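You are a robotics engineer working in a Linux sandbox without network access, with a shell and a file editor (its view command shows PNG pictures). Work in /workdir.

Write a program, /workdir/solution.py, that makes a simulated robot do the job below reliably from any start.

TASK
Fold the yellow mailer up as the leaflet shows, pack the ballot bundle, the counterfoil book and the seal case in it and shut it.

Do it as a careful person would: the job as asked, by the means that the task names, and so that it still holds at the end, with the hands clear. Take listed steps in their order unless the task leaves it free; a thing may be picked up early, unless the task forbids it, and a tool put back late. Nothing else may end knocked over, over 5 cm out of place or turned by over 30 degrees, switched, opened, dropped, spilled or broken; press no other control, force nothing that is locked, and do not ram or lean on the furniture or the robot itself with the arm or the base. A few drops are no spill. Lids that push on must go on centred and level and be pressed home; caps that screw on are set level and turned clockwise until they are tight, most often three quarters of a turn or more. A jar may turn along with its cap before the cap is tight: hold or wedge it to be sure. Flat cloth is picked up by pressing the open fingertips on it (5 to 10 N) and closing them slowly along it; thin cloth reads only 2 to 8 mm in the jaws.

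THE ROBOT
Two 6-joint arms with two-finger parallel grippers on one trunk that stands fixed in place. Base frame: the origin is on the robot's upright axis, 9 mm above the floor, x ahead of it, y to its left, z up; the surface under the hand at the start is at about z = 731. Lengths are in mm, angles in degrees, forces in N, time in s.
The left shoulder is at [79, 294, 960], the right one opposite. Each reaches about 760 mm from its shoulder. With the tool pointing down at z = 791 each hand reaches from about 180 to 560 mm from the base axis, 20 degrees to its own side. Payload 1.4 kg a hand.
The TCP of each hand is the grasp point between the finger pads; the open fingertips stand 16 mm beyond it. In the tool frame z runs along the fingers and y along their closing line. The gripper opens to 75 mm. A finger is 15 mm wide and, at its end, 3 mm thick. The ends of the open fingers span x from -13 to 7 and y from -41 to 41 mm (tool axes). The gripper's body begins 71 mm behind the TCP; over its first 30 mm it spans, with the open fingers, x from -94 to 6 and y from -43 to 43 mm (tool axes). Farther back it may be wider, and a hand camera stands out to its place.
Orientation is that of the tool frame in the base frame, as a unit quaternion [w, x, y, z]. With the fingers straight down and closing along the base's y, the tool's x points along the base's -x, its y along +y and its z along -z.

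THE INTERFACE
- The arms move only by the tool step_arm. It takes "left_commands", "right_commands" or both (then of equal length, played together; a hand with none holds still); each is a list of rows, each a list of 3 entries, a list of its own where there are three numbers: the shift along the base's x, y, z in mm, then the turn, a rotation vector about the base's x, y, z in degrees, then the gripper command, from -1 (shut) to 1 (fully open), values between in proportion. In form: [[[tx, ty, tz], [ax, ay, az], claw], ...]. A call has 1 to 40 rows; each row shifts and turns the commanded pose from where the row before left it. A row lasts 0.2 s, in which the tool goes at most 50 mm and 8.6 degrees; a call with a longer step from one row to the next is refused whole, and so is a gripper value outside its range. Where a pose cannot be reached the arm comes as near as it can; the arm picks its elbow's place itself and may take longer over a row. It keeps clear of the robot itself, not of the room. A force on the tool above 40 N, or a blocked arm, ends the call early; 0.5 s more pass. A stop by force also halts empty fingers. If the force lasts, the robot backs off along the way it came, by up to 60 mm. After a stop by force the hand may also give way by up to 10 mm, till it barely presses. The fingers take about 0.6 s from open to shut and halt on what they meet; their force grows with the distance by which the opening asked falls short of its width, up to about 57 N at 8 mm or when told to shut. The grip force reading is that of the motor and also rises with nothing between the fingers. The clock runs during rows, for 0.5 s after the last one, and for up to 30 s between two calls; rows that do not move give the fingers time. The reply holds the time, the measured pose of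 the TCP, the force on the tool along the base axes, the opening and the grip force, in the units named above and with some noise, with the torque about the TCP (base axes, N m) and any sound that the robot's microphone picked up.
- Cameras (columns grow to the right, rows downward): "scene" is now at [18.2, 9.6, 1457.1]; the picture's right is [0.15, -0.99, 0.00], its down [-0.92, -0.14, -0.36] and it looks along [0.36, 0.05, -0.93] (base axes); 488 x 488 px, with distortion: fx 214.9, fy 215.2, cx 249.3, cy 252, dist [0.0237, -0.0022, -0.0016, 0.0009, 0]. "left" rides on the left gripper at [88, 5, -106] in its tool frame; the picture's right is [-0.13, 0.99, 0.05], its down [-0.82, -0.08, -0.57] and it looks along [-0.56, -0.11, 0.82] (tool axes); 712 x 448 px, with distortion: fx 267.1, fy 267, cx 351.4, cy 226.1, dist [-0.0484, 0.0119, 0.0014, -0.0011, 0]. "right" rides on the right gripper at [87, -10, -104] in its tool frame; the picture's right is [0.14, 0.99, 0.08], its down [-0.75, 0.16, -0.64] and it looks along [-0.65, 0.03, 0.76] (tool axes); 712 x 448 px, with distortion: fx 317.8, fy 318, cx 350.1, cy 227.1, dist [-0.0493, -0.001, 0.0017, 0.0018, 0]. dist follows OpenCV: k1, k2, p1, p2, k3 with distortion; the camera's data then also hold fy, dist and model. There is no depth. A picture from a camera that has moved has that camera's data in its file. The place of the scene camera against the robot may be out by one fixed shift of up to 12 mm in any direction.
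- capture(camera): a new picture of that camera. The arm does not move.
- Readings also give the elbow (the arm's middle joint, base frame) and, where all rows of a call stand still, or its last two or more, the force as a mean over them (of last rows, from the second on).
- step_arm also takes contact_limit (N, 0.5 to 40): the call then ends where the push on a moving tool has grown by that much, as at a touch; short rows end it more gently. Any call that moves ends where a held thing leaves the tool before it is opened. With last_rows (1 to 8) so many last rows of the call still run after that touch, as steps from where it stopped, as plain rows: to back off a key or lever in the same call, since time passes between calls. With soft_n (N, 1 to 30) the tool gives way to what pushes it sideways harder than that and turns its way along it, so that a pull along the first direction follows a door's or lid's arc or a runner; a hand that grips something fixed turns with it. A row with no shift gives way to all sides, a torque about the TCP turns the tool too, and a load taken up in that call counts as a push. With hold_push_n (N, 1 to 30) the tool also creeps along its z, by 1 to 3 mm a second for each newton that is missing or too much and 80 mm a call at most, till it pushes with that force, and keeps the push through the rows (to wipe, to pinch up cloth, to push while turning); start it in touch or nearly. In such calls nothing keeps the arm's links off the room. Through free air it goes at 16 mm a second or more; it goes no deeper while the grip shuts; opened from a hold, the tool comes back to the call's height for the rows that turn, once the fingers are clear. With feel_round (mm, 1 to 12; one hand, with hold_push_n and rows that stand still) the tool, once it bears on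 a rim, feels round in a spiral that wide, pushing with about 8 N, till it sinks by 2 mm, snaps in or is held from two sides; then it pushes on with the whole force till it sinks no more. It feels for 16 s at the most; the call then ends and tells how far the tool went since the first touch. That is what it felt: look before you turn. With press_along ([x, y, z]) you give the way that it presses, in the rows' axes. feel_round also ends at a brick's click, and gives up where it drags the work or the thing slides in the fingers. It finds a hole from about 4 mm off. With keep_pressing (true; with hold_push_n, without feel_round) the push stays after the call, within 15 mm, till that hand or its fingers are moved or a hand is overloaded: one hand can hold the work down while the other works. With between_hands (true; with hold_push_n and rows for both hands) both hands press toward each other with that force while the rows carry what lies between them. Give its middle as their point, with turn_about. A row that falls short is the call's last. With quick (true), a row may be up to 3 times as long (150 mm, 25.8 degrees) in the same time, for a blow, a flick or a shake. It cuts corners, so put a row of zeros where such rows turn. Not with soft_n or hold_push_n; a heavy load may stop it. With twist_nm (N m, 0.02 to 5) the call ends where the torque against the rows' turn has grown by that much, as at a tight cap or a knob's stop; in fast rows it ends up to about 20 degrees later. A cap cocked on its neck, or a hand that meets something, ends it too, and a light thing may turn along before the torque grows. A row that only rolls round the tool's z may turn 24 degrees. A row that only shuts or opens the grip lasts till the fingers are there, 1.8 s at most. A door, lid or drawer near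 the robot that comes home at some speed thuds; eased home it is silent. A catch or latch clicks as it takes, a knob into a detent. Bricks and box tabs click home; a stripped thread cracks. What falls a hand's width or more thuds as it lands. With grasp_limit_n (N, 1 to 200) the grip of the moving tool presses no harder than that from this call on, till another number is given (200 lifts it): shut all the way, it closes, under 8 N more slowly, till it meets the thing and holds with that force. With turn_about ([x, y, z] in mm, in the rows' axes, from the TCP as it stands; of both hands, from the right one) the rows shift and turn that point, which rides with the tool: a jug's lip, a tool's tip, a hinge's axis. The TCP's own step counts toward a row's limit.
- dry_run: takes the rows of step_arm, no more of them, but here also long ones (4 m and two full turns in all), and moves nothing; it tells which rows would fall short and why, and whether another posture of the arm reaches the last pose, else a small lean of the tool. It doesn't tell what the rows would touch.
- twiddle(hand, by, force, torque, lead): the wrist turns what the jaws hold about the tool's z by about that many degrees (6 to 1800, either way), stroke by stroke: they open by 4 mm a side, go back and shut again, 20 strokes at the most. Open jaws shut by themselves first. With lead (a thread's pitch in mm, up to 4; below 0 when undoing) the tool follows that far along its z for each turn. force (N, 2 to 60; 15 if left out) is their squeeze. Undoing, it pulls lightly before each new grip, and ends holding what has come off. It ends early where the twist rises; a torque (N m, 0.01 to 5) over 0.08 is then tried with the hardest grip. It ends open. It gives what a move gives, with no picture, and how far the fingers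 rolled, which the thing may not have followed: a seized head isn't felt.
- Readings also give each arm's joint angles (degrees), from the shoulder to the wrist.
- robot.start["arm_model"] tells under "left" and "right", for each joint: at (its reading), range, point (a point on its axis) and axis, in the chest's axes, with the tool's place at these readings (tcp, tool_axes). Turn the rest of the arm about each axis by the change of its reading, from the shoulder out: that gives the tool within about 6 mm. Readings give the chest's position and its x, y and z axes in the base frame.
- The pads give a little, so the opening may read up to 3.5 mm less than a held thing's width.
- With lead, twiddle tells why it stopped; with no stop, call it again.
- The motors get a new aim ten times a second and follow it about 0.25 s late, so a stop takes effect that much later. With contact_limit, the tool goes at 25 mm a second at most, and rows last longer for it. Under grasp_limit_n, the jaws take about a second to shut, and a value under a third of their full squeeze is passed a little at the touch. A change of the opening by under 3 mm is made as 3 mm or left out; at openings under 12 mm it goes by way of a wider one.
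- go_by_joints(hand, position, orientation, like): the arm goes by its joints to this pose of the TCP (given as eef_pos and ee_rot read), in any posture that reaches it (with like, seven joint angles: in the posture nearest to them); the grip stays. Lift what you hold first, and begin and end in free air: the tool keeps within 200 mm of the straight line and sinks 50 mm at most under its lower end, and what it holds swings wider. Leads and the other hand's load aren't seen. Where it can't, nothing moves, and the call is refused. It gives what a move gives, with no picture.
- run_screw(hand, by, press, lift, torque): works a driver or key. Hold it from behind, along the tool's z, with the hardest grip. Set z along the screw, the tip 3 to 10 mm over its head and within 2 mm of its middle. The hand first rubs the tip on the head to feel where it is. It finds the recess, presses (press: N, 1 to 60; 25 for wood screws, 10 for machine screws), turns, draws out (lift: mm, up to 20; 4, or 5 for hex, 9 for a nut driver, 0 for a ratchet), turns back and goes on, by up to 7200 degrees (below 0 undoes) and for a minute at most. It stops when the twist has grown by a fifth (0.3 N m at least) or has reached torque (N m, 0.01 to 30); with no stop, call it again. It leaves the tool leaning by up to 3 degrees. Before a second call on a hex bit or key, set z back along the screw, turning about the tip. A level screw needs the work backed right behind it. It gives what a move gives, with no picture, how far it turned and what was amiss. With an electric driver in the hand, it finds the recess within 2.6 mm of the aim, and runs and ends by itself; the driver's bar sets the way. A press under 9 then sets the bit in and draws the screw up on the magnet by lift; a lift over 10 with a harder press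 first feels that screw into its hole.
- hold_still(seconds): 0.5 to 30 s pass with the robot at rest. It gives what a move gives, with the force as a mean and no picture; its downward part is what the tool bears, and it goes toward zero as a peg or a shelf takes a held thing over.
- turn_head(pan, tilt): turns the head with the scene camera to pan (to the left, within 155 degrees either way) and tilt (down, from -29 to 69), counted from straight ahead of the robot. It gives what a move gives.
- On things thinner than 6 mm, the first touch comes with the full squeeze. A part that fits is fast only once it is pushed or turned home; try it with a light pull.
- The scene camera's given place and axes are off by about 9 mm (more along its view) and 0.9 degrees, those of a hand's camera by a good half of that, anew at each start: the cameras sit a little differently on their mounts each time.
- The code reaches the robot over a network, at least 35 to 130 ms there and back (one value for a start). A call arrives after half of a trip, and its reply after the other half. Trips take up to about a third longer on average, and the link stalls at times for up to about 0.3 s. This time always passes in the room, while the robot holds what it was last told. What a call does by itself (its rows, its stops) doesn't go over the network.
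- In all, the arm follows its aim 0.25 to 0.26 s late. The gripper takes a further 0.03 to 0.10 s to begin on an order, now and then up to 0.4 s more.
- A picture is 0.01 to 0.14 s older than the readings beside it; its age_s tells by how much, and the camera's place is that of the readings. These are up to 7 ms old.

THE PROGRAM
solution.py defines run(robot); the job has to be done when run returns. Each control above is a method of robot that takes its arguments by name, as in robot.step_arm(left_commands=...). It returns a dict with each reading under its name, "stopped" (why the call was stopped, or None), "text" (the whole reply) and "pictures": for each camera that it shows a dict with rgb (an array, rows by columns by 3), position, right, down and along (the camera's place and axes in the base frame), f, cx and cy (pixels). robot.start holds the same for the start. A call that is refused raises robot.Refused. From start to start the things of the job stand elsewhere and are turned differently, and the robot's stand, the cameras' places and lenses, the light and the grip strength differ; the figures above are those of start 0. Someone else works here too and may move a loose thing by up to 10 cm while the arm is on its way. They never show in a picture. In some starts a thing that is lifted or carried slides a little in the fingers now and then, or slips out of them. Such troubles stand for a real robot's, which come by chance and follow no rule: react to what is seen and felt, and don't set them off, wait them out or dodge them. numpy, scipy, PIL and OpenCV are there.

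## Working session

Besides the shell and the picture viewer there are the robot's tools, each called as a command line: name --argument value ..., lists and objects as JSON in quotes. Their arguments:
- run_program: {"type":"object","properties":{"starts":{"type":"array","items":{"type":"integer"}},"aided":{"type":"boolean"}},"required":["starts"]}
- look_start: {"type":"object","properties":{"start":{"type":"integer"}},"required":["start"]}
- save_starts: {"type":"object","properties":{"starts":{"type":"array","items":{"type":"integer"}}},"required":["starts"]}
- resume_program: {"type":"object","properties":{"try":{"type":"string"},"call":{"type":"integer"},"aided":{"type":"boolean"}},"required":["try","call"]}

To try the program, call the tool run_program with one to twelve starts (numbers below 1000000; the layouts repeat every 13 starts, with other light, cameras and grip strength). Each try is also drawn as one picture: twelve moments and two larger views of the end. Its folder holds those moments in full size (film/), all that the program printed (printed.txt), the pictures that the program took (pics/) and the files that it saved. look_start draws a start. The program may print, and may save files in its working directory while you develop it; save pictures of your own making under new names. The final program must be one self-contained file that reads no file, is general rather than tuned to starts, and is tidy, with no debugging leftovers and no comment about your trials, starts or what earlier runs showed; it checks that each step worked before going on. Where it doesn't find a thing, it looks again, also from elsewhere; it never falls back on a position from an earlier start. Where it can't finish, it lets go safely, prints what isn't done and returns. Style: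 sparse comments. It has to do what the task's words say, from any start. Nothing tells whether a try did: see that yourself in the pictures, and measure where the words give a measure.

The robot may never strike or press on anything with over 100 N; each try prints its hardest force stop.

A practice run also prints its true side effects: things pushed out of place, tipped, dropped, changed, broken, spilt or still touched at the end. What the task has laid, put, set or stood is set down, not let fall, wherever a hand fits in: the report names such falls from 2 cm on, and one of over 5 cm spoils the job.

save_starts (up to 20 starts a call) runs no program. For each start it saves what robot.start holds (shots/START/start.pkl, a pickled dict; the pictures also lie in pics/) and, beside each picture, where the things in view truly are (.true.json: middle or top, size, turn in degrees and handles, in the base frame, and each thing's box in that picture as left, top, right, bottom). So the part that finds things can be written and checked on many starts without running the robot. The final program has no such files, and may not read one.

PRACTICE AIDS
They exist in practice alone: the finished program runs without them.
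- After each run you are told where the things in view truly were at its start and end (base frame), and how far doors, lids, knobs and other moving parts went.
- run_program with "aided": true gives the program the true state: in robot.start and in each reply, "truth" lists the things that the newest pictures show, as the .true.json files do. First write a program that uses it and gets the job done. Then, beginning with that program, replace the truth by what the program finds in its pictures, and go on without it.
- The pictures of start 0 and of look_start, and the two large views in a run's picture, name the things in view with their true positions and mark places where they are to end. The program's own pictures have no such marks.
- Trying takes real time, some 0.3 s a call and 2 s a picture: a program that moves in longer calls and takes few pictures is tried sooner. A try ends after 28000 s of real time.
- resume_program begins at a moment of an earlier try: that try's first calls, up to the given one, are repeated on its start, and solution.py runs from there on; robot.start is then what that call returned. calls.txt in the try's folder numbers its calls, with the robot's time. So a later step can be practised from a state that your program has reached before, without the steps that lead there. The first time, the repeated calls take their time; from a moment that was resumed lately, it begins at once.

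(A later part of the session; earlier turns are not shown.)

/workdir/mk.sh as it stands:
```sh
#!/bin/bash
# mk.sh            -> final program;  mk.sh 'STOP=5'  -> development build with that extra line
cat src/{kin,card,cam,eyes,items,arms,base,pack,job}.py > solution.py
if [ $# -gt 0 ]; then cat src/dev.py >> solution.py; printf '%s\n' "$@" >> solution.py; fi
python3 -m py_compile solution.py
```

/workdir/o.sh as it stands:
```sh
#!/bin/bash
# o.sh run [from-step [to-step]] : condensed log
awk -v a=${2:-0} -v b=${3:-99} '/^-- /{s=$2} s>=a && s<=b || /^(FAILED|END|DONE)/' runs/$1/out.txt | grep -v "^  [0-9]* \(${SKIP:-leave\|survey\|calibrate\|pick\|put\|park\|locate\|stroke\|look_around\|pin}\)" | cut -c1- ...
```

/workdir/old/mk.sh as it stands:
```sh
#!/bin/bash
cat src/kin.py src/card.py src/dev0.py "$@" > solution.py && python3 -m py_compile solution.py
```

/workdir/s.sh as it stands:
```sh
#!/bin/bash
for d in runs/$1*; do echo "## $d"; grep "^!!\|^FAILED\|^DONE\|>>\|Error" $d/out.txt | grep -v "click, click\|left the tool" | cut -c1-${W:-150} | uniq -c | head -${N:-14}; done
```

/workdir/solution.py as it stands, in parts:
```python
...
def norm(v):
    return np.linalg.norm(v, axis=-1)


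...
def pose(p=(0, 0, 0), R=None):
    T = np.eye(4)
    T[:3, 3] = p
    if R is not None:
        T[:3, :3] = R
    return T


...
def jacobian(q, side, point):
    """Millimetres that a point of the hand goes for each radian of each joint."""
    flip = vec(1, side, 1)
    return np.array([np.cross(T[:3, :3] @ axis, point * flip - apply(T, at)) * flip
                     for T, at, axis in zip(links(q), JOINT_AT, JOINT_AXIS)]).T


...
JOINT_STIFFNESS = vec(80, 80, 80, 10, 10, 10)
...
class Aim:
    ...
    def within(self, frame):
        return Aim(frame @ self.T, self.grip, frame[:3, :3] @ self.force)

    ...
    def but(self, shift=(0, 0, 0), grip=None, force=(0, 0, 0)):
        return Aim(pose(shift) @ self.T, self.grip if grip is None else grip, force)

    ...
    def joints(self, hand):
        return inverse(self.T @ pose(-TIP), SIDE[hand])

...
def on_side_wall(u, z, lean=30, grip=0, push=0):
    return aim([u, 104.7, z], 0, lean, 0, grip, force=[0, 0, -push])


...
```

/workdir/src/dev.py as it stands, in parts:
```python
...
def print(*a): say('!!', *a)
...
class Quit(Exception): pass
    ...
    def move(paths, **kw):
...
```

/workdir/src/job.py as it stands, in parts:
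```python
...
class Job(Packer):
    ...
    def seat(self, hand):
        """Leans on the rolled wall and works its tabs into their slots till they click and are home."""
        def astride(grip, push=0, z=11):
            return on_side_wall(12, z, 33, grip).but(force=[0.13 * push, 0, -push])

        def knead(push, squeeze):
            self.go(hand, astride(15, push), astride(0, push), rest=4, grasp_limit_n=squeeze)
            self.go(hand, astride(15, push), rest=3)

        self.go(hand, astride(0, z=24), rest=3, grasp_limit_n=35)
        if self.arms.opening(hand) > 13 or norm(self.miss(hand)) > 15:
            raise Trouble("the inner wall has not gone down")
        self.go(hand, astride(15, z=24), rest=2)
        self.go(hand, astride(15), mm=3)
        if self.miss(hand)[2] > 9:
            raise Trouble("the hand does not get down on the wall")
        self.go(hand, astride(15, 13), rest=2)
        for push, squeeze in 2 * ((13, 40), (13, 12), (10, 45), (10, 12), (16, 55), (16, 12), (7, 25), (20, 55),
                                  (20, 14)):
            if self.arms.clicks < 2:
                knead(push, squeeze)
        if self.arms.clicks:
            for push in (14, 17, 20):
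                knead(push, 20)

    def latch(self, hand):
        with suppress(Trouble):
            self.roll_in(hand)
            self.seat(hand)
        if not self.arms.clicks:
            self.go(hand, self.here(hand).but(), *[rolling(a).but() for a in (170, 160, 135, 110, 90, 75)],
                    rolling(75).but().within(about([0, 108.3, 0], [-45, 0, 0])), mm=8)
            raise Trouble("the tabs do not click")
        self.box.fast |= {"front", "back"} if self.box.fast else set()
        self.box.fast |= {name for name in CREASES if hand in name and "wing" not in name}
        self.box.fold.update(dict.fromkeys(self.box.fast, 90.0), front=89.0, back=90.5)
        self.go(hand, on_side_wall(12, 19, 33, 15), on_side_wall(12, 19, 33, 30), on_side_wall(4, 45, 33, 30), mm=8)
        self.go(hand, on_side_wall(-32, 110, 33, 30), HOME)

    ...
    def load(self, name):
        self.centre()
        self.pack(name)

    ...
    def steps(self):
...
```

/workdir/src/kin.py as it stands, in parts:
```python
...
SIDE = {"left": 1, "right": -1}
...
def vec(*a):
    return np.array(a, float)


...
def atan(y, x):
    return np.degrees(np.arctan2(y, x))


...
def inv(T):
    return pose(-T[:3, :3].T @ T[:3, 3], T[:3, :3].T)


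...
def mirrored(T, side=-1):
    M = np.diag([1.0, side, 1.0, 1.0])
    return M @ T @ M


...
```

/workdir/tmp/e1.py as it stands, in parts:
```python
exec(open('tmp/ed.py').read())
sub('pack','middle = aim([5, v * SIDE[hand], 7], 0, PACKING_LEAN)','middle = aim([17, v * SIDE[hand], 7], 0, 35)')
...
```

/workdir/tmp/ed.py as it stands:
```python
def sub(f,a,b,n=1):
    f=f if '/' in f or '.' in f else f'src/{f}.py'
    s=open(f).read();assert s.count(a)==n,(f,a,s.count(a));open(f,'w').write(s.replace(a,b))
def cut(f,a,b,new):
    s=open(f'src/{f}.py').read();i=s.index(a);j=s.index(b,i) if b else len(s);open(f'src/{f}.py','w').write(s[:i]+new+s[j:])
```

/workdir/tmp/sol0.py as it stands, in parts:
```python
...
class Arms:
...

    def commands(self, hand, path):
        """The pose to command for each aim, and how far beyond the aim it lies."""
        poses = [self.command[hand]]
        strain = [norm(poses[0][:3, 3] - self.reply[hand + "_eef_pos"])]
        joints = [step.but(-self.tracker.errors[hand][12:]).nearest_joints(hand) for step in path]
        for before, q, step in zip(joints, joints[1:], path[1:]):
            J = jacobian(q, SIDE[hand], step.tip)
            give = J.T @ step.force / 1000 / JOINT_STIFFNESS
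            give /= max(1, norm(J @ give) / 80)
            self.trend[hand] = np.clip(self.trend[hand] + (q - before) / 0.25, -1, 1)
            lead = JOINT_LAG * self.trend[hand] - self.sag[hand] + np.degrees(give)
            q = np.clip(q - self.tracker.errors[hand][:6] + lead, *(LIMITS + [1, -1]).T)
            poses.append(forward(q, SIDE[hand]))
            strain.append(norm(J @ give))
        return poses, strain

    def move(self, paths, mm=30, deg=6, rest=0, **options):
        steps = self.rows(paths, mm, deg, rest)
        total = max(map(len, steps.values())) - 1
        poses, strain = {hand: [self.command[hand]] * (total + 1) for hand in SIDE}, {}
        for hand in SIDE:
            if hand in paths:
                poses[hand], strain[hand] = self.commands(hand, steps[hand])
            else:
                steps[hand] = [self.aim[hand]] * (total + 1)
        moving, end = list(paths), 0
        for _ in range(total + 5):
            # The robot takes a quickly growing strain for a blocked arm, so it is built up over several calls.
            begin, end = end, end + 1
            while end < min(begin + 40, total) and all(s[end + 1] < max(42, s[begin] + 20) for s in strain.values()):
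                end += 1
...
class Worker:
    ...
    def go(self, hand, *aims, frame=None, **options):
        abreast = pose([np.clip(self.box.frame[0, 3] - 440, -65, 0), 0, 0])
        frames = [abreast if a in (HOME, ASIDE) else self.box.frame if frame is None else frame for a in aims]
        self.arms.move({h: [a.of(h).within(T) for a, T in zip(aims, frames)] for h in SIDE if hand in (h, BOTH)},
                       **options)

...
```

```bash
cd /workdir && ./o.sh 105_start204 12 12 | grep "seat\|knead\|>>" | cut -c1-125; for s in 211; do for k in 11 12; do ./o.sh 105_start$s $k $k | grep "seat\|knead\|>>" | tail -n +3| cut -c1-125; done; done
```

```text
  484 seat r[12 105 24]e[1 -2 9]F[-1 -1 4]g9 box[7 3 1] rfe=90 ri=110
  485 seat r[12 105 24]e[3 -1 9]F[-1 0 0]g15 box[7 3 1] 
  486 seat r[12 105 11]e[-1 -1 2]F[-2 1 7]g15 box[7 3 1] 
  489 seat r[12 105 11]e[-3 -1 0]F[-1 1 19]g15 box[7 3 1] 
  490 knead r[12 105 11]e[-3 -2 -1]F[-1 -1 18]g9 box[7 3 1] rt=74 ri=106
  >> 491 ['heard: click, click']
  491 knead r[12 105 11]e[-2 -3 -2]F[-1 -1 17]g14 box[7 3 1] rt=86 ri=94
  492 knead r[12 105 11]e[-3 -1 -3]F[0 -1 18]g9 box[7 3 1] rt=90 ri=91
  493 knead r[12 105 11]e[-3 -3 -2]F[0 0 18]g15 box[7 3 1] 
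  494 knead r[12 105 11]e[-3 -1 -3]F[-2 1 20]g9 box[7 3 1] 
  495 knead r[12 105 11]e[-3 -2 -3]F[-2 1 20]g15 box[7 3 1] 
  496 knead r[12 105 11]e[-3 -1 -3]F[-2 1 22]g9 box[7 3 1] 
  497 knead r[12 105 11]e[-3 -3 -3]F[0 -1 21]g15 box[7 3 1] 
  255 seat l[12 105 24]e[2 -1 7]F[-2 0 2]g15 box[12 0 -1] li=107
  256 seat l[12 105 11]e[4 1 2]F[-2 1 4]g15 box[13 1 -1] 
  259 seat l[12 105 11]e[2 1 0]F[-1 1 18]g15 box[13 1 -1] 
  260 knead l[12 105 11]e[2 2 0]F[-2 0 18]g9 box[13 1 -1] lt=72
  >> 261 ['heard: click, click']
  261 knead l[12 105 11]e[2 1 -1]F[0 0 15]g15 box[13 1 -1] lt=83 li=96
  262 knead l[12 105 11]e[2 3 -1]F[0 1 17]g9 box[12 0 -1] 
  263 knead l[12 105 11]e[2 1 -1]F[0 -1 16]g15 box[12 1 -1] 
  264 knead l[12 105 11]e[1 3 -2]F[0 0 19]g9 box[12 1 -1] 
  265 knead l[12 105 11]e[1 1 -2]F[1 0 19]g15 box[12 1 -1] 
  266 knead l[12 105 11]e[1 3 -2]F[0 -1 19]g9 box[12 0 -1] lt=87
  267 knead l[12 105 11]e[1 1 -2]F[0 -1 18]g15 box[12 1 -1] li=92
  291 seat r[12 105 24]e[3 -2 9]F[0 0 1]g15 box[4 3 2] 
  292 seat r[12 105 11]e[0 -1 2]F[-2 1 7]g15 box[4 3 2] 
  294 seat r[12 105 11]e[-2 -1 0]F[-2 2 19]g15 box[4 3 2] 
  295 knead r[12 105 11]e[-2 -2 -1]F[-2 0 18]g9 box[4 3 2] rt=77 ri=103
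  >> 296 ['heard: click, click']
  296 knead r[12 105 11]e[-2 -3 -2]F[-2 0 16]g15 box[4 3 2] rt=88 ri=91
  297 knead r[12 105 11]e[-3 -2 -2]F[0 1 20]g9 box[4 3 2] 
  298 knead r[12 105 11]e[-2 -3 -2]F[-1 0 17]g15 box[4 3 2] 
  299 knead r[12 105 11]e[-3 -1 -3]F[-1 0 22]g9 box[4 3 2] 
  300 knead r[12 105 11]e[-3 -3 -3]F[-1 -2 19]g15 box[4 3 2] 
  301 knead r[12 105 11]e[-3 -1 -3]F[-1 0 22]g9 box[4 3 2] 
  302 knead r[12 105 11]e[-3 -3 -3]F[0 -1 21]g15 box[4 3 2] 
```

```bash
cd /workdir && cat > tmp/km.py <<'E'
import glob,pickle,sys,numpy as np
for d in sys.argv[1:]:
    L=pickle.load(open(d+'/log.pkl','rb'))
    done=set();out=[]
    def g(e,n): return next((t['now'] for t in e['reply'].get('truth',[]) if t['name']==f'yellow mailer {n}'),np.nan)
    for i,e in enumerate(L):
        if e.get('fn') in('knead','seat'):
            h=e['hands'][0]
            if e['fn']=='knead' and e['aim'][h][1]==0 and h not in done:
                c=any('click' in x['reply']['text'] for x in L[i:i+2])
                sq=[x['kw']['grasp_limit_n'] for x in L[:i+1] if 'grasp_limit_n' in x['kw']][-1]
                t,n=g(e,h+' wall top'),g(e,h+' inner wall')
                out.append(f"{h[0]}{-e['aim'][h][2][2]:.0f}/{sq}:F{e['reply'][h+'_ft_force'][2]:.0f},{t:.1f},{t+n-180:+.1f}{'*' if c else ''}")
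            if 'click' in e['reply']['text']: done.add(h)
    print(d[5:],*out[:13])
E
python3 tmp/km.py runs/098_start10[1-9] runs/098_start111 runs/10[1235]_*
```

```text
098_start101 l13/40:F17,73.5,+0.1*
098_start102 l13/40:F18,71.5,+0.1* r13/40:F18,72.6,+0.1*
098_start103 l13/40:F18,72.6,+0.2* r13/40:F15,71.1,+0.1 r13/12:F17,68.8,-1.1 r10/45:F12,70.2,+0.1 r10/12:F16,68.8,-1.1 r16/55:F18,69.0,+0.1 r16/12:F22,68.8,-1.1 r7/25:F15,68.8,-1.0 r20/55:F22,68.9,+0.1 r20/14:F25,68.8,-1.1 r13/40:F16,70.6,+0.0 r13/12:F17,68.8,-1.1 r10/45:F13,70.3,+0.1
098_start104 l13/40:F18,71.8,+0.2* r13/40:F17,71.0,+0.1*
098_start105 l13/40:F16,71.1,+0.2 l13/12:F16,70.5,+0.0 l10/45:F14,70.2,+0.0 l10/12:F14,70.1,+0.0 l16/55:F20,70.1,+0.1 l16/12:F17,71.3,+0.0* r13/40:F18,78.5,+0.3*
098_start106 l13/40:F18,72.3,+0.1*
098_start107 l13/40:F20,71.9,+0.2*
098_start108 l13/40:F16,72.3,+0.1* r13/40:F17,80.9,+0.4*
098_start109 l13/40:F16,75.4,+0.2*
098_start111 l13/40:F18,69.7,+0.0 l13/12:F19,72.8,+0.1* r13/40:F16,87.9,+0.4*
101_start104 l13/40:F16,71.9,+0.2* r13/40:F17,80.3,+0.4*
102_start105 l13/40:F15,70.5,+0.1 l13/12:F16,70.1,+0.1 l10/45:F15,70.2,+0.1 l10/12:F13,70.7,+0.1 l16/55:F19,68.3,+0.0 l16/12:F20,69.4,-1.5 l7/25:F11,70.0,+0.1 l20/55:F20,67.8,+0.1 l20/14:F20,70.6,+0.1 l13/40:F15,70.1,+0.1 l13/12:F17,70.6,+0.1 l10/45:F12,70.4,+0.1 l10/12:F14,70.3,+0.1
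103_start109 l13/40:F18,70.6,+0.1 l13/12:F21,68.7,-1.0 l10/45:F14,68.6,+0.0 l10/12:F16,69.5,-1.8 l16/55:F21,69.7,+0.1 l16/12:F22,69.3,-1.2 l7/25:F12,69.0,+0.0 l20/55:F22,68.6,+0.1 l20/14:F24,69.3,-1.2 l13/40:F16,70.4,+0.1 l13/12:F16,70.5,+0.0 l10/45:F15,68.0,+0.0 l10/12:F16,69.4,-1.3
105_start202 l13/40:F17,70.8,+0.1* r13/40:F18,77.8,+0.2*
105_start204 l13/40:F17,69.8,+0.1 l13/12:F20,69.1,-1.1 l10/45:F16,69.7,+0.1 l10/12:F14,70.4,+0.1 l16/55:F20,68.5,+0.1 l16/12:F22,69.2,-1.0 l7/25:F12,70.0,+0.0 l20/55:F21,68.1,+0.0 l20/14:F21,69.4,-1.3 l13/40:F16,68.0,+0.0 l13/12:F18,69.4,-1.6 l10/45:F14,70.3,+0.1 l10/12:F12,70.1,+0.0
105_start207 l14/20:F19,87.7,+0.4 l17/20:F20,90.6,+0.4 l20/20:F21,91.9,+0.4
105_start208 l13/40:F18,71.0,+0.1 l13/12:F17,70.6,+0.1 l10/45:F16,70.7,+0.1 l10/12:F14,70.1,+0.0 l16/55:F23,68.6,+0.1 l16/12:F20,71.5,+0.0*
105_start211 l13/40:F18,72.0,+0.2* r13/40:F18,77.4,+0.3*
```

```bash
cd /workdir && grep '== 10' runs/105_start20[48]/out.txt && python3 - <<'E'
exec(open('tmp/ed.py').read())
sub('job','''            self.go(hand, astride(15, push), astride(0, push), rest=4, grasp_limit_n=squeeze)
            self.go(hand, astride(15, push), rest=3)
''','''            self.go(hand, astride(15, push), astride(0, push), rest=4, grasp_limit_n=squeeze)
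            for eased in (12, 5, 2):
                self.go(hand, astride(0, push), rest=3, grasp_limit_n=eased)
            self.go(hand, astride(15, push), rest=3)
''')
E
./mk.sh 'STOP=12' 'ONCE=1'
cat > tmp/ko.py <<'E'
import glob,pickle,sys,numpy as np
for d in sys.argv[1:]:
    L=pickle.load(open(d+'/log.pkl','rb'))
    def g(e,n): return next((t['now'] for t in e['reply'].get('truth',[]) if t['name']==f'yellow mailer {n}'),np.nan)
    for i,e in enumerate(L):
        if e.get('fn') in('knead','seat'):
            h=e['hands'][0];r=e['reply']
            sq=[x['kw']['grasp_limit_n'] for x in L[:i+1] if 'grasp_limit_n' in x['kw']][-1]
            t,n=g(e,h+' wall top'),g(e,h+' inner wall')
            print(e['n'],f"{h[0]} p{-e['aim'][h][2][2]:.0f} g{e['aim'][h][1]:.0f}/{sq} F{r[h+'_ft_force'][2]:.0f} o{r[h+'_opening']:.1f} gf{r[h+'_finger_force']:.0f} t{t:.1f} {t+n-180:+.1f} o{g(e,h+' outer wall'):.1f} f{g(e,'front wall'):.1f} b{g(e,'back wall'):.1f}",'*'*r['text'].count('click'))
E
```

```text
runs/105_start204/out.txt:== 10 call 344 t=584
runs/105_start208/out.txt:== 10 call 233 t=436
```

resume_program --try "105_start204" --call 344 --aided true

```text
start 204: the program ran to its end; ended at 708 s after 60 calls; force stops 0; side effects: none; picture: runs/106_start204/film.png
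truly, at the start (base frame, mm): yellow mailer middle [422.0, -108.0, 736.0], turned 27.0 degrees; ballot bundle middle [462.0, 487.0, 743.0], turned -72.0 degrees; yellow mailer inside top [420.0, -105.0, 738.0], turned 27.0 degrees; counterfoil book middle [482.0, -340.0, 743.0], turned -23.0 degrees; seal case middle [609.0, 348.0, 743.0], turned -116.0 degrees; yellow mailer left back ear middle [255.0, -77.0, 736.0], turned to 0.0 degrees (shut 90.0, open 0.0); yellow mailer left outer wall middle [292.0, -173.0, 736.0], turned to -0.0 degrees (shut 90.0, open 0.0); yellow mailer back wall middle [376.0, -16.0, 736.0], turned to -0.0 degrees (shut 90.0, open 0.0); yellow mailer left wall top middle [256.0, -191.0, 736.0], turned to 0.0 degrees (shut 90.0, open 0.0); yellow mailer left lid wing middle [219.0, 20.0, 736.0], turned to 0.0 degrees (shut 90.0, open 0.0); yellow mailer left inner wall middle [221.0, -208.0, 736.0], turned to 0.0 degrees (shut 90.0, open 0.0); yellow mailer tuck flap middle [287.0, 162.0, 736.0], turned to -0.0 degrees (shut 90.0, open 0.0); yellow mailer lid middle [330.0, 75.0, 736.0], turned to -0.0 degrees (shut 90.0, open 0.0); yellow mailer left front ear middle [346.0, -259.0, 736.0], turned to -0.0 degrees (shut 90.0, open 0.0); yellow mailer front wall middle [468.0, -200.0, 736.0], turned to 0.0 degrees (shut 90.0, open 0.0); yellow mailer right lid wing middle [442.0, 131.0, 736.0], turned to 0.0 degrees (shut 90.0, open 0.0)
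truly, at the end (base frame, mm): yellow mailer middle [417.0, -2.0, 736.0], turned -94.0 degrees; ballot bundle middle [462.0, 487.0, 743.0], turned -72.0 degrees; yellow mailer inside top [421.0, -2.0, 738.0], turned -94.0 degrees; counterfoil book middle [486.0, -342.0, 743.0], turned -7.0 degrees; seal case middle [604.0, 358.0, 743.0], turned -174.0 degrees; yellow mailer right inner wall middle [403.0, -225.0, 737.0], turned to 0.2 degrees (shut 90.0, open 0.0); yellow mailer right wall top middle [405.0, -186.0, 736.0], turned to 0.2 degrees (shut 90.0, open 0.0); yellow mailer right lid wing middle [473.0, -130.0, 875.0], turned to 1.4 degrees (shut 90.0, open 0.0); yellow mailer left wall top middle [423.0, 103.0, 810.0], turned to 87.7 degrees (shut 90.0, open 0.0); yellow mailer left front ear middle [386.0, 105.0, 773.0], turned to 89.6 degrees (shut 90.0, open 0.0); yellow mailer left lid wing middle [481.0, 118.0, 875.0], turned to 18.3 degrees (shut 90.0, open 0.0); yellow mailer right front ear middle [373.0, -103.0, 773.0], turned to 91.8 degrees (shut 90.0, open 0.0); yellow mailer right outer wall middle [408.0, -147.0, 736.0], turned to -0.0 degrees (shut 90.0, open 0.0); yellow mailer left outer wall middle [424.0, 107.0, 773.0], turned to 89.6 degrees (shut 90.0, open 0.0); yellow mailer left inner wall middle [423.0, 99.0, 774.0], turned to 91.7 degrees (shut 90.0, open 0.0); yellow mailer right back ear middle [446.0, -110.0, 771.0], turned to 88.6 degrees (shut 90.0, open 0.0)
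truly, parts that move: yellow mailer left back ear turns from 90 (shut) to 0 (open) degrees: 0 at the start, -28.6 to 158.6 on the way, 89.6 at the end; yellow mailer left outer wall turns from 90 (shut) to 0 (open) degrees: -0 at the start, -0 to 90.4 on the way, 89.6 at the end; yellow mailer back wall turns from 90 (shut) to 0 (open) degrees: -0 at the start, -1 to 149.2 on the way, 90.3 at the end; yellow mailer left wall top turns from 90 (shut) to 0 (open) degrees: 0 at the start, -0.2 to 87.7 on the way, 87.7 at the end; yellow mailer left lid wing turns from 90 (shut) to 0 (open) degrees: 0 at the start, 0 to 49.4 on the way, 18.3 at the end; yellow mailer left inner wall turns from 90 (shut) to 0 (open) degrees: 0 at the start, 0 to 112.1 on the way, 91.7 at the end; yellow mailer tuck flap turns from 90 (shut) to 0 (open) degrees: -0 at the start, -0.3 to -0 on the way, -0.2 at the end; yellow mailer lid turns from 90 (shut) to 0 (open) degrees: -0 at the start, -0 to 6.2 on the way, 0.6 at the end
```

```bash
cd /workdir && python3 tmp/ko.py runs/106_start204 | head -60
```

```text
367 l p-0 g0/35 F-0 o8.5 gf33 t67.9 +0.0 o90.1 f87.4 b90.9 
368 l p-0 g15/35 F-2 o14.8 gf1 t67.1 -6.2 o89.7 f87.4 b90.9 
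369 l p-0 g15/35 F3 o14.8 gf1 t67.3 -4.5 o89.8 f87.4 b90.8 
372 l p13 g15/35 F15 o14.8 gf0 t70.2 -4.5 o89.7 f87.4 b90.8 
373 l p13 g0/40 F15 o8.9 gf37 t70.4 +0.0 o90.2 f87.3 b90.6 
374 l p13 g0/12 F14 o8.9 gf37 t70.5 +0.1 o90.2 f87.3 b90.6 
375 l p13 g0/5 F14 o8.9 gf37 t70.5 +0.1 o90.2 f87.3 b90.5 
376 l p13 g0/2 F16 o8.9 gf37 t70.5 +0.1 o90.2 f87.3 b90.5 
377 l p13 g15/2 F15 o14.8 gf0 t69.5 -1.2 o89.9 f87.2 b90.5 
378 l p13 g0/12 F16 o9.2 gf11 t70.0 +0.1 o90.2 f87.2 b90.4 
379 l p13 g0/12 F14 o9.2 gf11 t70.1 +0.1 o90.2 f87.2 b90.4 
380 l p13 g0/5 F14 o9.2 gf8 t71.4 +0.1 o90.0 f87.2 b90.4 
381 l p13 g0/2 F14 o9.2 gf6 t71.6 +0.1 o89.9 f87.2 b90.4 
382 l p13 g15/2 F14 o15.5 gf0 t83.2 -0.6 o89.6 f87.5 b90.3 **
383 l p14 g0/20 F16 o8.9 gf29 t84.1 +0.4 o90.1 f87.8 b90.3 
384 l p14 g0/12 F16 o8.9 gf30 t84.1 +0.4 o90.1 f87.8 b90.3 
385 l p14 g0/5 F16 o8.9 gf29 t84.1 +0.4 o90.1 f87.8 b90.3 
386 l p14 g0/2 F16 o8.9 gf30 t84.1 +0.4 o90.1 f87.8 b90.3 
387 l p14 g15/2 F13 o14.8 gf0 t84.3 -0.5 o89.6 f87.9 b90.3 
388 l p17 g0/20 F17 o8.9 gf30 t85.7 +0.4 o90.0 f88.0 b90.3 
389 l p17 g0/12 F17 o8.9 gf30 t85.7 +0.4 o90.0 f88.0 b90.3 
390 l p17 g0/5 F18 o8.9 gf31 t85.7 +0.4 o90.0 f88.0 b90.3 
391 l p17 g0/2 F18 o8.9 gf31 t85.7 +0.4 o90.0 f88.0 b90.3 
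392 l p17 g15/2 F18 o14.8 gf0 t86.0 -0.6 o89.6 f88.0 b90.3 
393 l p20 g0/20 F17 o8.9 gf29 t87.4 +0.4 o89.9 f88.0 b90.3 
394 l p20 g0/12 F17 o8.9 gf29 t87.4 +0.4 o89.9 f88.0 b90.3 
395 l p20 g0/5 F17 o8.9 gf29 t87.4 +0.4 o89.9 f88.0 b90.3 
396 l p20 g0/2 F17 o8.9 gf29 t87.4 +0.4 o89.9 f88.0 b90.3 
397 l p20 g15/2 F18 o14.8 gf0 t87.7 -0.6 o89.6 f88.0 b90.3 
```

```bash
cd /workdir && cat > tmp/kp.py <<'E'
import glob,pickle,sys,numpy as np
exec(open('src/kin.py').read())
np.set_printoptions(precision=1,suppress=True)
for d in sys.argv[1:]:
    L=pickle.load(open(d+'/log.pkl','rb'))
    def g(e,n): return next((t['now'] for t in e['reply'].get('truth',[]) if t['name']==f'yellow mailer {n}'),np.nan)
    for i,e in enumerate(L):
        if e.get('fn') in('knead','seat') and e['aim'][e['hands'][0]][1]>0:
            h=e['hands'][0];r=e['reply']
            A=mirrored(inv(e['B'])@e['at'][h],SIDE[h]);z=A[:3,2];y=A[:3,1]
            t,n=g(e,h+' wall top'),g(e,h+' inner wall')
            print(e['n'],f"{h[0]} p{-e['aim'][h][2][2]:.0f} F{np.array(r[h+'_ft_force'])} M{np.array(r[h+'_ft_torque']).round(2).tolist()} tip{A[:3,3]} lean{atan(z[0],-z[2]):.1f} yslope{atan(y[2],y[1]):.1f} yaw{atan(-y[0],y[1]):.1f} t{t:.1f}",'*'*r['text'].count('click'))
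E
python3 tmp/kp.py runs/106_start204 runs/105_start211 runs/105_start207
```

```text
368 l p-0 F[ 0.4 -1.6 -1.6] M[-0.01, 0.01, 0.03] tip[ 13.  103.   28.4] lean33.0 yslope-0.2 yaw-0.4 t67.1 
369 l p-0 F[-0.9  0.7  2.7] M[-0.05, 0.15, -0.06] tip[ 14.  106.3  12.7] lean33.3 yslope0.6 yaw0.1 t67.3 
372 l p13 F[-0.5 -0.3 14.9] M[0.21, 0.59, 0.05] tip[ 12.1 107.   10.1] lean32.8 yslope0.5 yaw0.1 t70.2 
377 l p13 F[-0.8 -0.4 15.4] M[0.27, 0.58, 0.06] tip[ 12.3 107.    9.9] lean32.7 yslope0.4 yaw0.1 t69.5 
382 l p13 F[-0.4  0.  13.8] M[0.23, 0.44, 0.02] tip[ 12.1 107.    8.5] lean32.5 yslope0.4 yaw-0.0 t83.2 **
387 l p14 F[ 1.2 -1.3 12.9] M[0.24, 0.53, 0.07] tip[ 11.7 107.3   8.1] lean32.4 yslope0.4 yaw0.1 t84.3 
392 l p17 F[ 0.9 -2.6 18.1] M[0.25, 0.68, 0.07] tip[ 11.  107.3   7.5] lean32.2 yslope0.4 yaw0.1 t86.0 
397 l p20 F[ 1.4 -1.4 17.6] M[0.27, 0.63, 0.1] tip[ 10.9 107.3   7.2] lean32.2 yslope0.3 yaw0.0 t87.7 
255 l p-0 F[-2.1  0.3  1.6] M[0.01, 0.05, -0.04] tip[ 13.6 104.   31.3] lean33.2 yslope-0.3 yaw0.5 t66.5 
256 l p-0 F[-1.9  0.6  4.2] M[-0.01, 0.02, 0.02] tip[ 16.1 105.7  12.9] lean33.3 yslope0.1 yaw0.6 t69.9 
259 l p13 F[-1.4  0.6 17.5] M[0.01, 0.63, -0.01] tip[ 14.2 105.7  10.9] lean32.8 yslope0.1 yaw0.4 t70.4 
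261 l p13 F[-0.2 -0.4 15.2] M[0.18, 0.57, 0.09] tip[ 13.8 105.2   9.9] lean32.7 yslope-0.1 yaw0.4 t83.3 **
263 l p14 F[ 0.2 -0.6 15.6] M[0.19, 0.55, 0.08] tip[ 14.  105.3   9.5] lean32.7 yslope-0.2 yaw0.5 t84.2 
265 l p17 F[ 0.8 -0.4 18.6] M[0.19, 0.65, 0.08] tip[ 13.1 105.7   9. ] lean32.3 yslope-0.1 yaw0.3 t85.5 
267 l p20 F[ 0.  -1.2 17.9] M[0.21, 0.64, 0.09] tip[ 12.8 105.8   8.9] lean32.2 yslope-0.3 yaw0.4 t86.9 
291 r p-0 F[0.3 0.2 0.9] M[-0.04, 0.01, -0.01] tip[ 14.8 102.8  32.9] lean34.0 yslope-0.9 yaw-0.0 t69.4 
292 r p-0 F[-1.8 -0.7  6.8] M[0.07, 0.18, 0.01] tip[ 11.5 103.7  12.9] lean33.1 yslope-0.7 yaw-0.2 t69.4 
294 r p13 F[-2.4 -2.3 19.3] M[0.13, 0.66, 0.0] tip[  9.6 104.   11.1] lean32.4 yslope-0.9 yaw-0.3 t69.6 
296 r p13 F[-1.5 -0.4 16.4] M[-0.1, 0.58, -0.04] tip[  9.9 101.3   9.2] lean32.3 yslope-1.3 yaw-1.0 t88.1 **
298 r p14 F[-0.9 -0.3 16.7] M[-0.15, 0.64, 0.0] tip[  9.6 101.4   8.9] lean32.3 yslope-1.1 yaw-1.1 t89.3 
300 r p17 F[-0.6  2.3 19.1] M[-0.32, 0.68, -0.13] tip[  9.3 101.7   8.2] lean32.1 yslope-1.2 yaw-1.1 t89.6 
302 r p20 F[ 0.2  0.7 21.2] M[-0.16, 0.78, 0.0] tip[  8.9 102.    8.2] lean32.1 yslope-1.1 yaw-1.3 t90.0 
407 l p-0 F[ 0.7 -1.  -0.9] M[0.0, 0.03, -0.06] tip[ 10.5 103.8  26.5] lean33.0 yslope0.0 yaw-1.3 t73.3 
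408 l p-0 F[-0.8  0.9  3.3] M[-0.05, 0.08, -0.03] tip[ 10.1 106.3  11.5] lean32.5 yslope0.3 yaw-1.1 t74.1 
411 l p13 F[-1.4 -0.9 15.2] M[0.04, 0.62, 0.07] tip[  8.5 106.3   9. ] lean31.8 yslope-0.1 yaw-1.2 t80.7 
413 l p14 F[-1.3 -1.2 16.5] M[0.16, 0.61, 0.03] tip[  8.  104.6   7.9] lean31.7 yslope-0.7 yaw-1.4 t88.2 
415 l p17 F[-0.8 -0.9 21.9] M[0.24, 0.84, 0.0] tip[  7.2 105.7   6.9] lean31.2 yslope-0.1 yaw-1.2 t91.2 
417 l p20 F[ 0.1 -1.6 20.6] M[0.19, 0.79, 0.03] tip[  7.4 106.4   6.7] lean31.2 yslope0.1 yaw-1.5 t91.8 
440 r p-0 F[ 0.7  1.3 -0.5] M[-0.01, 0.02, -0.03] tip[ 14.9 102.9  32.2] lean33.5 yslope-0.4 yaw-0.3 t77.0 
441 r p-0 F[-2.2  0.   6.2] M[0.02, 0.1, 0.04] tip[ 10.6 105.   11.9] lean32.3 yslope0.0 yaw-0.5 t80.5 **
444 r p13 F[-0.1 -1.2 17.5] M[0.0, 0.68, 0.0] tip[  8.5 103.6   8.9] lean31.5 yslope-0.5 yaw-0.8 t89.2 
446 r p14 F[-1.2 -1.5 20.5] M[-0.03, 0.69, 0.05] tip[  8.1 101.7   8.6] lean31.4 yslope-1.0 yaw-1.4 t90.2 
448 r p17 F[-0.3 -1.7 21.9] M[-0.09, 0.82, 0.02] tip[  7.5 101.8   8. ] lean31.2 yslope-1.1 yaw-1.3 t91.0 
450 r p20 F[-0.1 -0.7 21.6] M[-0.15, 0.8, 0.0] tip[  7.5 101.9   8. ] lean31.3 yslope-1.1 yaw-1.3 t91.7 
```

```bash
cd /workdir && ./mk.sh && python3 - <<'E'
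from solution import *
for x in (400,410,420):
  for p in (13,20,26):
    a=on_side_wall(12,11,33,15).but(force=[0.13*p,0,-p]).within(pose([x,0,740]))
    q=a.joints('left')[0];J=jacobian(q,1,a.tip);g=J.T@a.force/1000/JOINT_STIFFNESS
    print(x,p,(J@g).round(),norm(J@g).round(),np.degrees(g).round(1),q.round())
E
```

```text
400 13 [-39.  23. -38.] 59.0 [-0.2  3.3  1.9  4.6 -1.5  0. ] [ 34.  31. 124.  -3. 108.  30.]
400 20 [-60.  35. -58.] 91.0 [-0.4  5.1  2.9  7.  -2.3  0. ] [ 34.  31. 124.  -3. 108.  30.]
400 26 [-78.  46. -76.] 118.0 [-0.5  6.7  3.7  9.1 -2.9  0. ] [ 34.  31. 124.  -3. 108.  30.]
410 13 [-40.  23. -39.] 61.0 [-0.2  3.4  1.9  4.6 -1.4  0. ] [ 33.  32. 122.  -2. 107.  29.]
410 20 [-62.  35. -61.] 93.0 [-0.4  5.3  2.9  7.1 -2.2  0. ] [ 33.  32. 122.  -2. 107.  29.]
410 26 [-80.  46. -79.] 121.0 [-0.5  6.8  3.8  9.2 -2.9  0. ] [ 33.  32. 122.  -2. 107.  29.]
420 13 [-41.  23. -41.] 62.0 [-0.2  3.5  1.9  4.6 -1.4 -0. ] [ 32.  33. 120.  -1. 107.  28.]
420 20 [-63.  35. -63.] 95.0 [-0.4  5.4  3.   7.1 -2.2 -0. ] [ 32.  33. 120.  -1. 107.  28.]
420 26 [-82.  45. -82.] 124.0 [-0.5  7.   3.9  9.3 -2.8 -0. ] [ 32.  33. 120.  -1. 107.  28.]
```

```bash
cd /workdir && python3 - <<'E'
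exec(open('tmp/ed.py').read())
sub('arms','def commands(self, hand, path):','def commands(self, hand, path, most):')
sub('arms','norm(J @ give) / 80)','norm(J @ give) / most)')
sub('arms','def move(self, paths, mm=30, deg=6, rest=0, **options):','def move(self, paths, mm=30, deg=6, rest=0, most_strain=80, **options):')
sub('arms','self.commands(hand, steps[hand])','self.commands(hand, steps[hand], most_strain)')
cut('job','        def knead(push, squeeze):','        self.go(hand, astride(0, z=24)','''        def knead(push, squeeze):
            self.go(hand, astride(15, push), astride(0, push), rest=4, most_strain=120, grasp_limit_n=squeeze)
            self.go(hand, astride(15, push), rest=3, most_strain=120)

''')
cut('job','        for push, squeeze in 2 *','    def latch','''        for push, squeeze in ((13, 40), (14, 12), (17, 12), (17, 35), (19, 12), (21, 25), (21, 12), (24, 25), (24, 12)):
            if self.arms.clicks < 2:
                knead(push, squeeze)
        if self.arms.clicks:
            for push in (16, 20, 24):
                knead(push, 15)

''')
E
./mk.sh 'STOP=12' 'ONCE=1'
```

```text
(no output)
```

resume_program --try "105_start204" --call 344 --aided true

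```text
start 204: the program ran to its end; ended at 691 s after 48 calls; force stops 0; side effects: none; picture: runs/107_start204/film.png
truly, at the start (base frame, mm): yellow mailer middle [422.0, -108.0, 736.0], turned 27.0 degrees; ballot bundle middle [462.0, 487.0, 743.0], turned -72.0 degrees; yellow mailer inside top [420.0, -105.0, 738.0], turned 27.0 degrees; counterfoil book middle [482.0, -340.0, 743.0], turned -23.0 degrees; seal case middle [609.0, 348.0, 743.0], turned -116.0 degrees; yellow mailer left back ear middle [255.0, -77.0, 736.0], turned to 0.0 degrees (shut 90.0, open 0.0); yellow mailer left outer wall middle [292.0, -173.0, 736.0], turned to -0.0 degrees (shut 90.0, open 0.0); yellow mailer back wall middle [376.0, -16.0, 736.0], turned to -0.0 degrees (shut 90.0, open 0.0); yellow mailer left wall top middle [256.0, -191.0, 736.0], turned to 0.0 degrees (shut 90.0, open 0.0); yellow mailer left lid wing middle [219.0, 20.0, 736.0], turned to 0.0 degrees (shut 90.0, open 0.0); yellow mailer left inner wall middle [221.0, -208.0, 736.0], turned to 0.0 degrees (shut 90.0, open 0.0); yellow mailer tuck flap middle [287.0, 162.0, 736.0], turned to -0.0 degrees (shut 90.0, open 0.0); yellow mailer lid middle [330.0, 75.0, 736.0], turned to -0.0 degrees (shut 90.0, open 0.0); yellow mailer left front ear middle [346.0, -259.0, 736.0], turned to -0.0 degrees (shut 90.0, open 0.0); yellow mailer front wall middle [468.0, -200.0, 736.0], turned to 0.0 degrees (shut 90.0, open 0.0); yellow mailer right lid wing middle [442.0, 131.0, 736.0], turned to 0.0 degrees (shut 90.0, open 0.0)
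truly, at the end (base frame, mm): yellow mailer middle [414.0, -3.0, 736.0], turned -94.0 degrees; ballot bundle middle [462.0, 487.0, 743.0], turned -72.0 degrees; yellow mailer inside top [418.0, -4.0, 738.0], turned -94.0 degrees; counterfoil book middle [486.0, -342.0, 743.0], turned -7.0 degrees; seal case middle [604.0, 358.0, 743.0], turned -174.0 degrees; yellow mailer right inner wall middle [397.0, -227.0, 737.0], turned to 0.2 degrees (shut 90.0, open 0.0); yellow mailer right wall top middle [400.0, -188.0, 736.0], turned to 0.2 degrees (shut 90.0, open 0.0); yellow mailer right lid wing middle [475.0, -133.0, 875.0], turned to 1.4 degrees (shut 90.0, open 0.0); yellow mailer left wall top middle [421.0, 102.0, 809.0], turned to 92.3 degrees (shut 90.0, open 0.0); yellow mailer left front ear middle [384.0, 104.0, 773.0], turned to 89.6 degrees (shut 90.0, open 0.0); yellow mailer right front ear middle [369.0, -104.0, 773.0], turned to 91.8 degrees (shut 90.0, open 0.0); yellow mailer left lid wing middle [485.0, 115.0, 875.0], turned to 18.8 degrees (shut 90.0, open 0.0); yellow mailer right outer wall middle [403.0, -148.0, 736.0], turned to 0.0 degrees (shut 90.0, open 0.0); yellow mailer left outer wall middle [421.0, 105.0, 773.0], turned to 89.6 degrees (shut 90.0, open 0.0); yellow mailer left inner wall middle [421.0, 98.0, 773.0], turned to 87.2 degrees (shut 90.0, open 0.0); yellow mailer right back ear middle [444.0, -111.0, 773.0], turned to 88.6 degrees (shut 90.0, open 0.0)
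truly, parts that move: yellow mailer left back ear turns from 90 (shut) to 0 (open) degrees: 0 at the start, 0 to 95.2 on the way, 89.6 at the end; yellow mailer left outer wall turns from 90 (shut) to 0 (open) degrees: -0 at the start, -0 to 90.4 on the way, 89.6 at the end; yellow mailer back wall turns from 90 (shut) to 0 (open) degrees: -0 at the start, -0 to 92 on the way, 87.8 at the end; yellow mailer left wall top turns from 90 (shut) to 0 (open) degrees: 0 at the start, -0.1 to 93.2 on the way, 92.3 at the end; yellow mailer left lid wing turns from 90 (shut) to 0 (open) degrees: 0 at the start, 0 to 22.8 on the way, 18.8 at the end; yellow mailer left inner wall turns from 90 (shut) to 0 (open) degrees: 0 at the start, 0 to 110.2 on the way, 87.2 at the end; yellow mailer tuck flap turns from 90 (shut) to 0 (open) degrees: -0 at the start, -0.2 to -0 on the way, -0.2 at the end; yellow mailer lid turns from 90 (shut) to 0 (open) degrees: -0 at the start, -0 to 3.5 on the way, 0.7 at the end
```

```bash
cd /workdir && python3 tmp/kp.py runs/107_start204 | head -40; ./o.sh 107_start204 11 11 | tail -14 | cut -c1-200
```

```text
368 l p-0 F[-1.  -1.3 -0.1] M[-0.03, -0.03, -0.02] tip[ 12.6 101.6  28.4] lean32.9 yslope-0.6 yaw-0.7 t67.6 
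369 l p-0 F[-0.6 -0.5  3.8] M[0.0, 0.13, -0.03] tip[ 13.3 105.1  12.6] lean33.0 yslope0.3 yaw-0.1 t67.5 
372 l p13 F[-1.1 -1.5 16. ] M[0.19, 0.51, 0.11] tip[ 11.6 105.2   9.8] lean32.6 yslope0.3 yaw-0.3 t70.3 
374 l p13 F[-0.3 -0.7 14.6] M[0.23, 0.54, 0.1] tip[ 11.4 104.8   9.8] lean32.6 yslope0.1 yaw-0.4 t69.5 
376 l p14 F[ 0.3 -1.8 14.1] M[0.23, 0.52, 0.06] tip[ 11.3 104.9   9.7] lean32.3 yslope-0.1 yaw-0.4 t69.4 
378 l p17 F[ 0.3 -0.9 17.2] M[0.21, 0.58, 0.05] tip[  9.8 105.4   7.2] lean31.9 yslope-0.0 yaw-0.5 t85.3 **
380 l p16 F[ 0.3 -0.5 16. ] M[0.23, 0.56, 0.04] tip[ 10.3 105.3   7.5] lean32.0 yslope-0.2 yaw-0.4 t86.1 
382 l p20 F[ 1.1 -1.8 19.1] M[0.26, 0.75, 0.07] tip[  8.7 106.4   5.9] lean31.5 yslope-0.3 yaw-0.4 t89.1 
385 l p24 F[ 1.2  0.6 23.6] M[0.31, 0.95, -0.01] tip[  5.6 109.    2.9] lean30.7 yslope0.5 yaw-0.5 t93.2 
  >> 378 ['heard: click, click']
  378 knead l[12 105 11]e[-2 1 -4]F[0 -1 17]g15 box[8 0 -3] lt=85 li=94
  379 knead l[12 105 11]e[-2 2 -4]F[0 0 17]g9 box[8 0 -3] 
  380 knead l[12 105 11]e[-2 1 -4]F[0 0 16]g15 box[8 0 -3] 
  381 knead l[12 105 11]e[-3 3 -5]F[-1 0 19]g9 box[8 0 -3] lt=88
  382 knead l[12 105 11]e[-3 2 -5]F[1 -2 19]g15 box[8 0 -3] li=90
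  384 knead l[12 105 11]e[-6 5 -8]F[-1 -1 26]g9 box[8 0 -3] lt=92
  385 knead l[12 105 11]e[-6 4 -8]F[1 1 24]g16 box[8 0 -3]t2 li=87
  386 latch l[4 105 45]e[-1 -1 2]F[2 0 -1]g30 box[4 5 -3] 
  387 latch l[-69 253 137]e[-1 1 -1]F[0 -1 0]g2 box[4 5 -3] 
 * 391 see 0.99 [409 1 -3] box[2 0 0] f=88/nan b=88/nan lo=90/90 lt=90/92 li=90/87
== 11 call 392 t=691
DONE
END f=88 b=88 lfe=90 lbe=90 lo=90 lt=92 li=87 lw=19 rfe=92 rbe=89 wall 150
```

```bash
cd /workdir && python3 - <<'E'
exec(open('tmp/ed.py').read())
sub('job','but(force=[0.13 * push, 0, -push])','but(force=push * vec(0.13, -0.03, -1))')
sub('job','most_strain=120','most_strain=110',2)
cut('job','        for push, squeeze in ((13','    def latch','''        for push, squeeze in 2 * ((13, 40), (15, 12), (17, 12), (17, 35), (19, 12), (21, 25), (22, 12)):
            if self.arms.clicks < 2:
                knead(push, squeeze)
        if self.arms.clicks:
            for push in (16, 19, 22):
                knead(push, 15)

''')
E
./mk.sh 'STOP=13' 'ONCE=2'
```

```text
(no output)
```

resume_program --try "105_start204" --call 344 --aided true

```text
start 204: the program ran to its end; ended at 756 s after 83 calls; force stops 0; side effects: none; picture: runs/108_start204/film.png
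truly, at the start (base frame, mm): yellow mailer middle [422.0, -108.0, 736.0], turned 27.0 degrees; ballot bundle middle [462.0, 487.0, 743.0], turned -72.0 degrees; yellow mailer inside top [420.0, -105.0, 738.0], turned 27.0 degrees; counterfoil book middle [482.0, -340.0, 743.0], turned -23.0 degrees; seal case middle [609.0, 348.0, 743.0], turned -116.0 degrees; yellow mailer left back ear middle [255.0, -77.0, 736.0], turned to 0.0 degrees (shut 90.0, open 0.0); yellow mailer left outer wall middle [292.0, -173.0, 736.0], turned to -0.0 degrees (shut 90.0, open 0.0); yellow mailer back wall middle [376.0, -16.0, 736.0], turned to -0.0 degrees (shut 90.0, open 0.0); yellow mailer left wall top middle [256.0, -191.0, 736.0], turned to 0.0 degrees (shut 90.0, open 0.0); yellow mailer left lid wing middle [219.0, 20.0, 736.0], turned to 0.0 degrees (shut 90.0, open 0.0); yellow mailer left inner wall middle [221.0, -208.0, 736.0], turned to 0.0 degrees (shut 90.0, open 0.0); yellow mailer tuck flap middle [287.0, 162.0, 736.0], turned to -0.0 degrees (shut 90.0, open 0.0); yellow mailer lid middle [330.0, 75.0, 736.0], turned to -0.0 degrees (shut 90.0, open 0.0); yellow mailer left front ear middle [346.0, -259.0, 736.0], turned to -0.0 degrees (shut 90.0, open 0.0); yellow mailer front wall middle [468.0, -200.0, 736.0], turned to 0.0 degrees (shut 90.0, open 0.0); yellow mailer right lid wing middle [442.0, 131.0, 736.0], turned to 0.0 degrees (shut 90.0, open 0.0)
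truly, at the end (base frame, mm): yellow mailer middle [418.0, -2.0, 736.0], turned -89.0 degrees; ballot bundle middle [462.0, 487.0, 743.0], turned -72.0 degrees; yellow mailer inside top [422.0, -2.0, 738.0], turned -89.0 degrees; counterfoil book middle [486.0, -342.0, 743.0], turned -7.0 degrees; seal case middle [604.0, 358.0, 743.0], turned -174.0 degrees; yellow mailer left wall top middle [417.0, 103.0, 809.0], turned to 90.5 degrees (shut 90.0, open 0.0); yellow mailer left lid wing middle [476.0, 122.0, 875.0], turned to 17.8 degrees (shut 90.0, open 0.0); yellow mailer right wall top middle [419.0, -107.0, 809.0], turned to 91.8 degrees (shut 90.0, open 0.0); yellow mailer left front ear middle [380.0, 103.0, 772.0], turned to 89.6 degrees (shut 90.0, open 0.0); yellow mailer right front ear middle [382.0, -108.0, 772.0], turned to 89.6 degrees (shut 90.0, open 0.0); yellow mailer right lid wing middle [487.0, -126.0, 875.0], turned to 1.4 degrees (shut 90.0, open 0.0); yellow mailer left outer wall middle [417.0, 106.0, 773.0], turned to 89.6 degrees (shut 90.0, open 0.0); yellow mailer right outer wall middle [419.0, -111.0, 773.0], turned to 89.6 degrees (shut 90.0, open 0.0); yellow mailer left inner wall middle [417.0, 99.0, 773.0], turned to 89.0 degrees (shut 90.0, open 0.0); yellow mailer right inner wall middle [419.0, -104.0, 773.0], turned to 87.7 degrees (shut 90.0, open 0.0); yellow mailer left back ear middle [454.0, 103.0, 772.0], turned to 89.6 degrees (shut 90.0, open 0.0)
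truly, parts that move: yellow mailer left back ear turns from 90 (shut) to 0 (open) degrees: 0 at the start, 0 to 95.2 on the way, 89.6 at the end; yellow mailer left outer wall turns from 90 (shut) to 0 (open) degrees: -0 at the start, -0 to 90.4 on the way, 89.6 at the end; yellow mailer back wall turns from 90 (shut) to 0 (open) degrees: -0 at the start, -0 to 92 on the way, 89.1 at the end; yellow mailer left wall top turns from 90 (shut) to 0 (open) degrees: 0 at the start, -0.1 to 92.6 on the way, 90.5 at the end; yellow mailer left lid wing turns from 90 (shut) to 0 (open) degrees: 0 at the start, 0 to 22.8 on the way, 17.8 at the end; yellow mailer left inner wall turns from 90 (shut) to 0 (open) degrees: 0 at the start, 0 to 111.9 on the way, 89 at the end; yellow mailer tuck flap turns from 90 (shut) to 0 (open) degrees: -0 at the start, -0.2 to -0 on the way, -0.2 at the end; yellow mailer lid turns from 90 (shut) to 0 (open) degrees: -0 at the start, -0 to 3.4 on the way, 0.7 at the end
```

```bash
cd /workdir && python3 tmp/kp.py runs/108_start204 | head -40; ./s.sh 108
```

```text
367 l p-0 F[-0.4 -0.7  0.1] M[0.0, 0.01, -0.03] tip[ 13.2 101.7  28.8] lean33.3 yslope-0.4 yaw-0.8 t67.6 
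368 l p-0 F[-2.1 -0.5  4. ] M[-0.01, 0.09, -0.02] tip[ 14.1 104.7  13. ] lean33.4 yslope0.3 yaw-0.3 t67.5 
371 l p13 F[-0.1  1.  15.9] M[0.13, 0.59, 0.03] tip[ 12.5 104.5  10.1] lean33.0 yslope0.2 yaw-0.4 t70.4 
373 l p13 F[-1.6 -0.6 17.2] M[0.3, 0.63, 0.08] tip[ 12.3 104.2  10.2] lean32.9 yslope-0.0 yaw-0.5 t69.5 
375 l p15 F[-0.4 -0.4 19.1] M[0.31, 0.67, 0.09] tip[ 12.  104.2   9.6] lean32.5 yslope-0.2 yaw-0.7 t69.4 
377 l p17 F[-0.5 -1.  18.6] M[0.29, 0.71, 0.06] tip[ 11.2 104.1   9.2] lean32.3 yslope-0.3 yaw-0.6 t69.5 
379 l p17 F[-0.1 -0.6 19.3] M[0.27, 0.68, 0.1] tip[ 11.1 104.1   9. ] lean32.3 yslope-0.4 yaw-0.8 t69.6 
381 l p19 F[ 0.6 -1.  20.2] M[0.29, 0.72, 0.06] tip[ 10.2 104.1   7. ] lean32.1 yslope-0.4 yaw-0.6 t84.8 **
383 l p16 F[ 1.2 -1.3 16.7] M[0.28, 0.58, 0.07] tip[ 11.4 103.5   7.8] lean32.3 yslope-0.6 yaw-0.5 t85.6 
385 l p19 F[ 1.  -0.2 19. ] M[0.35, 0.71, 0.05] tip[  9.6 104.3   5.9] lean32.0 yslope-0.6 yaw-0.5 t88.7 
387 l p22 F[-0.2 -0.7 22.6] M[0.32, 0.88, 0.03] tip[  8.2 105.7   4.7] lean31.5 yslope-0.3 yaw-0.8 t92.6 
410 r p-0 F[0.5 0.7 1.1] M[-0.03, 0.07, -0.05] tip[ 15.5 104.   30.8] lean33.4 yslope-0.2 yaw-0.2 t78.2 
411 r p-0 F[-1.7 -0.1  5.4] M[0.02, 0.13, 0.02] tip[ 11.8 105.8  11.8] lean32.3 yslope0.3 yaw-0.2 t80.3 **
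413 r p13 F[-0.5 -1.2 18.1] M[-0.01, 0.72, 0.03] tip[  9.6 103.6   8.8] lean31.9 yslope-0.2 yaw-0.6 t89.4 
415 r p16 F[-1.2  0.7 22. ] M[-0.09, 0.79, 0.04] tip[  9.4 102.1   8. ] lean31.3 yslope-1.0 yaw-1.4 t90.4 
417 r p19 F[-0.3  0.6 23.9] M[-0.25, 0.91, -0.07] tip[  8.4 102.7   7.1] lean31.0 yslope-1.0 yaw-1.4 t91.1 
419 r p22 F[ 0.7 -0.5 25.5] M[-0.06, 0.99, 0.06] tip[  5.8 104.1   5.4] lean30.5 yslope-0.8 yaw-1.2 t91.8 
## runs/108_start204
      1 DONE
```

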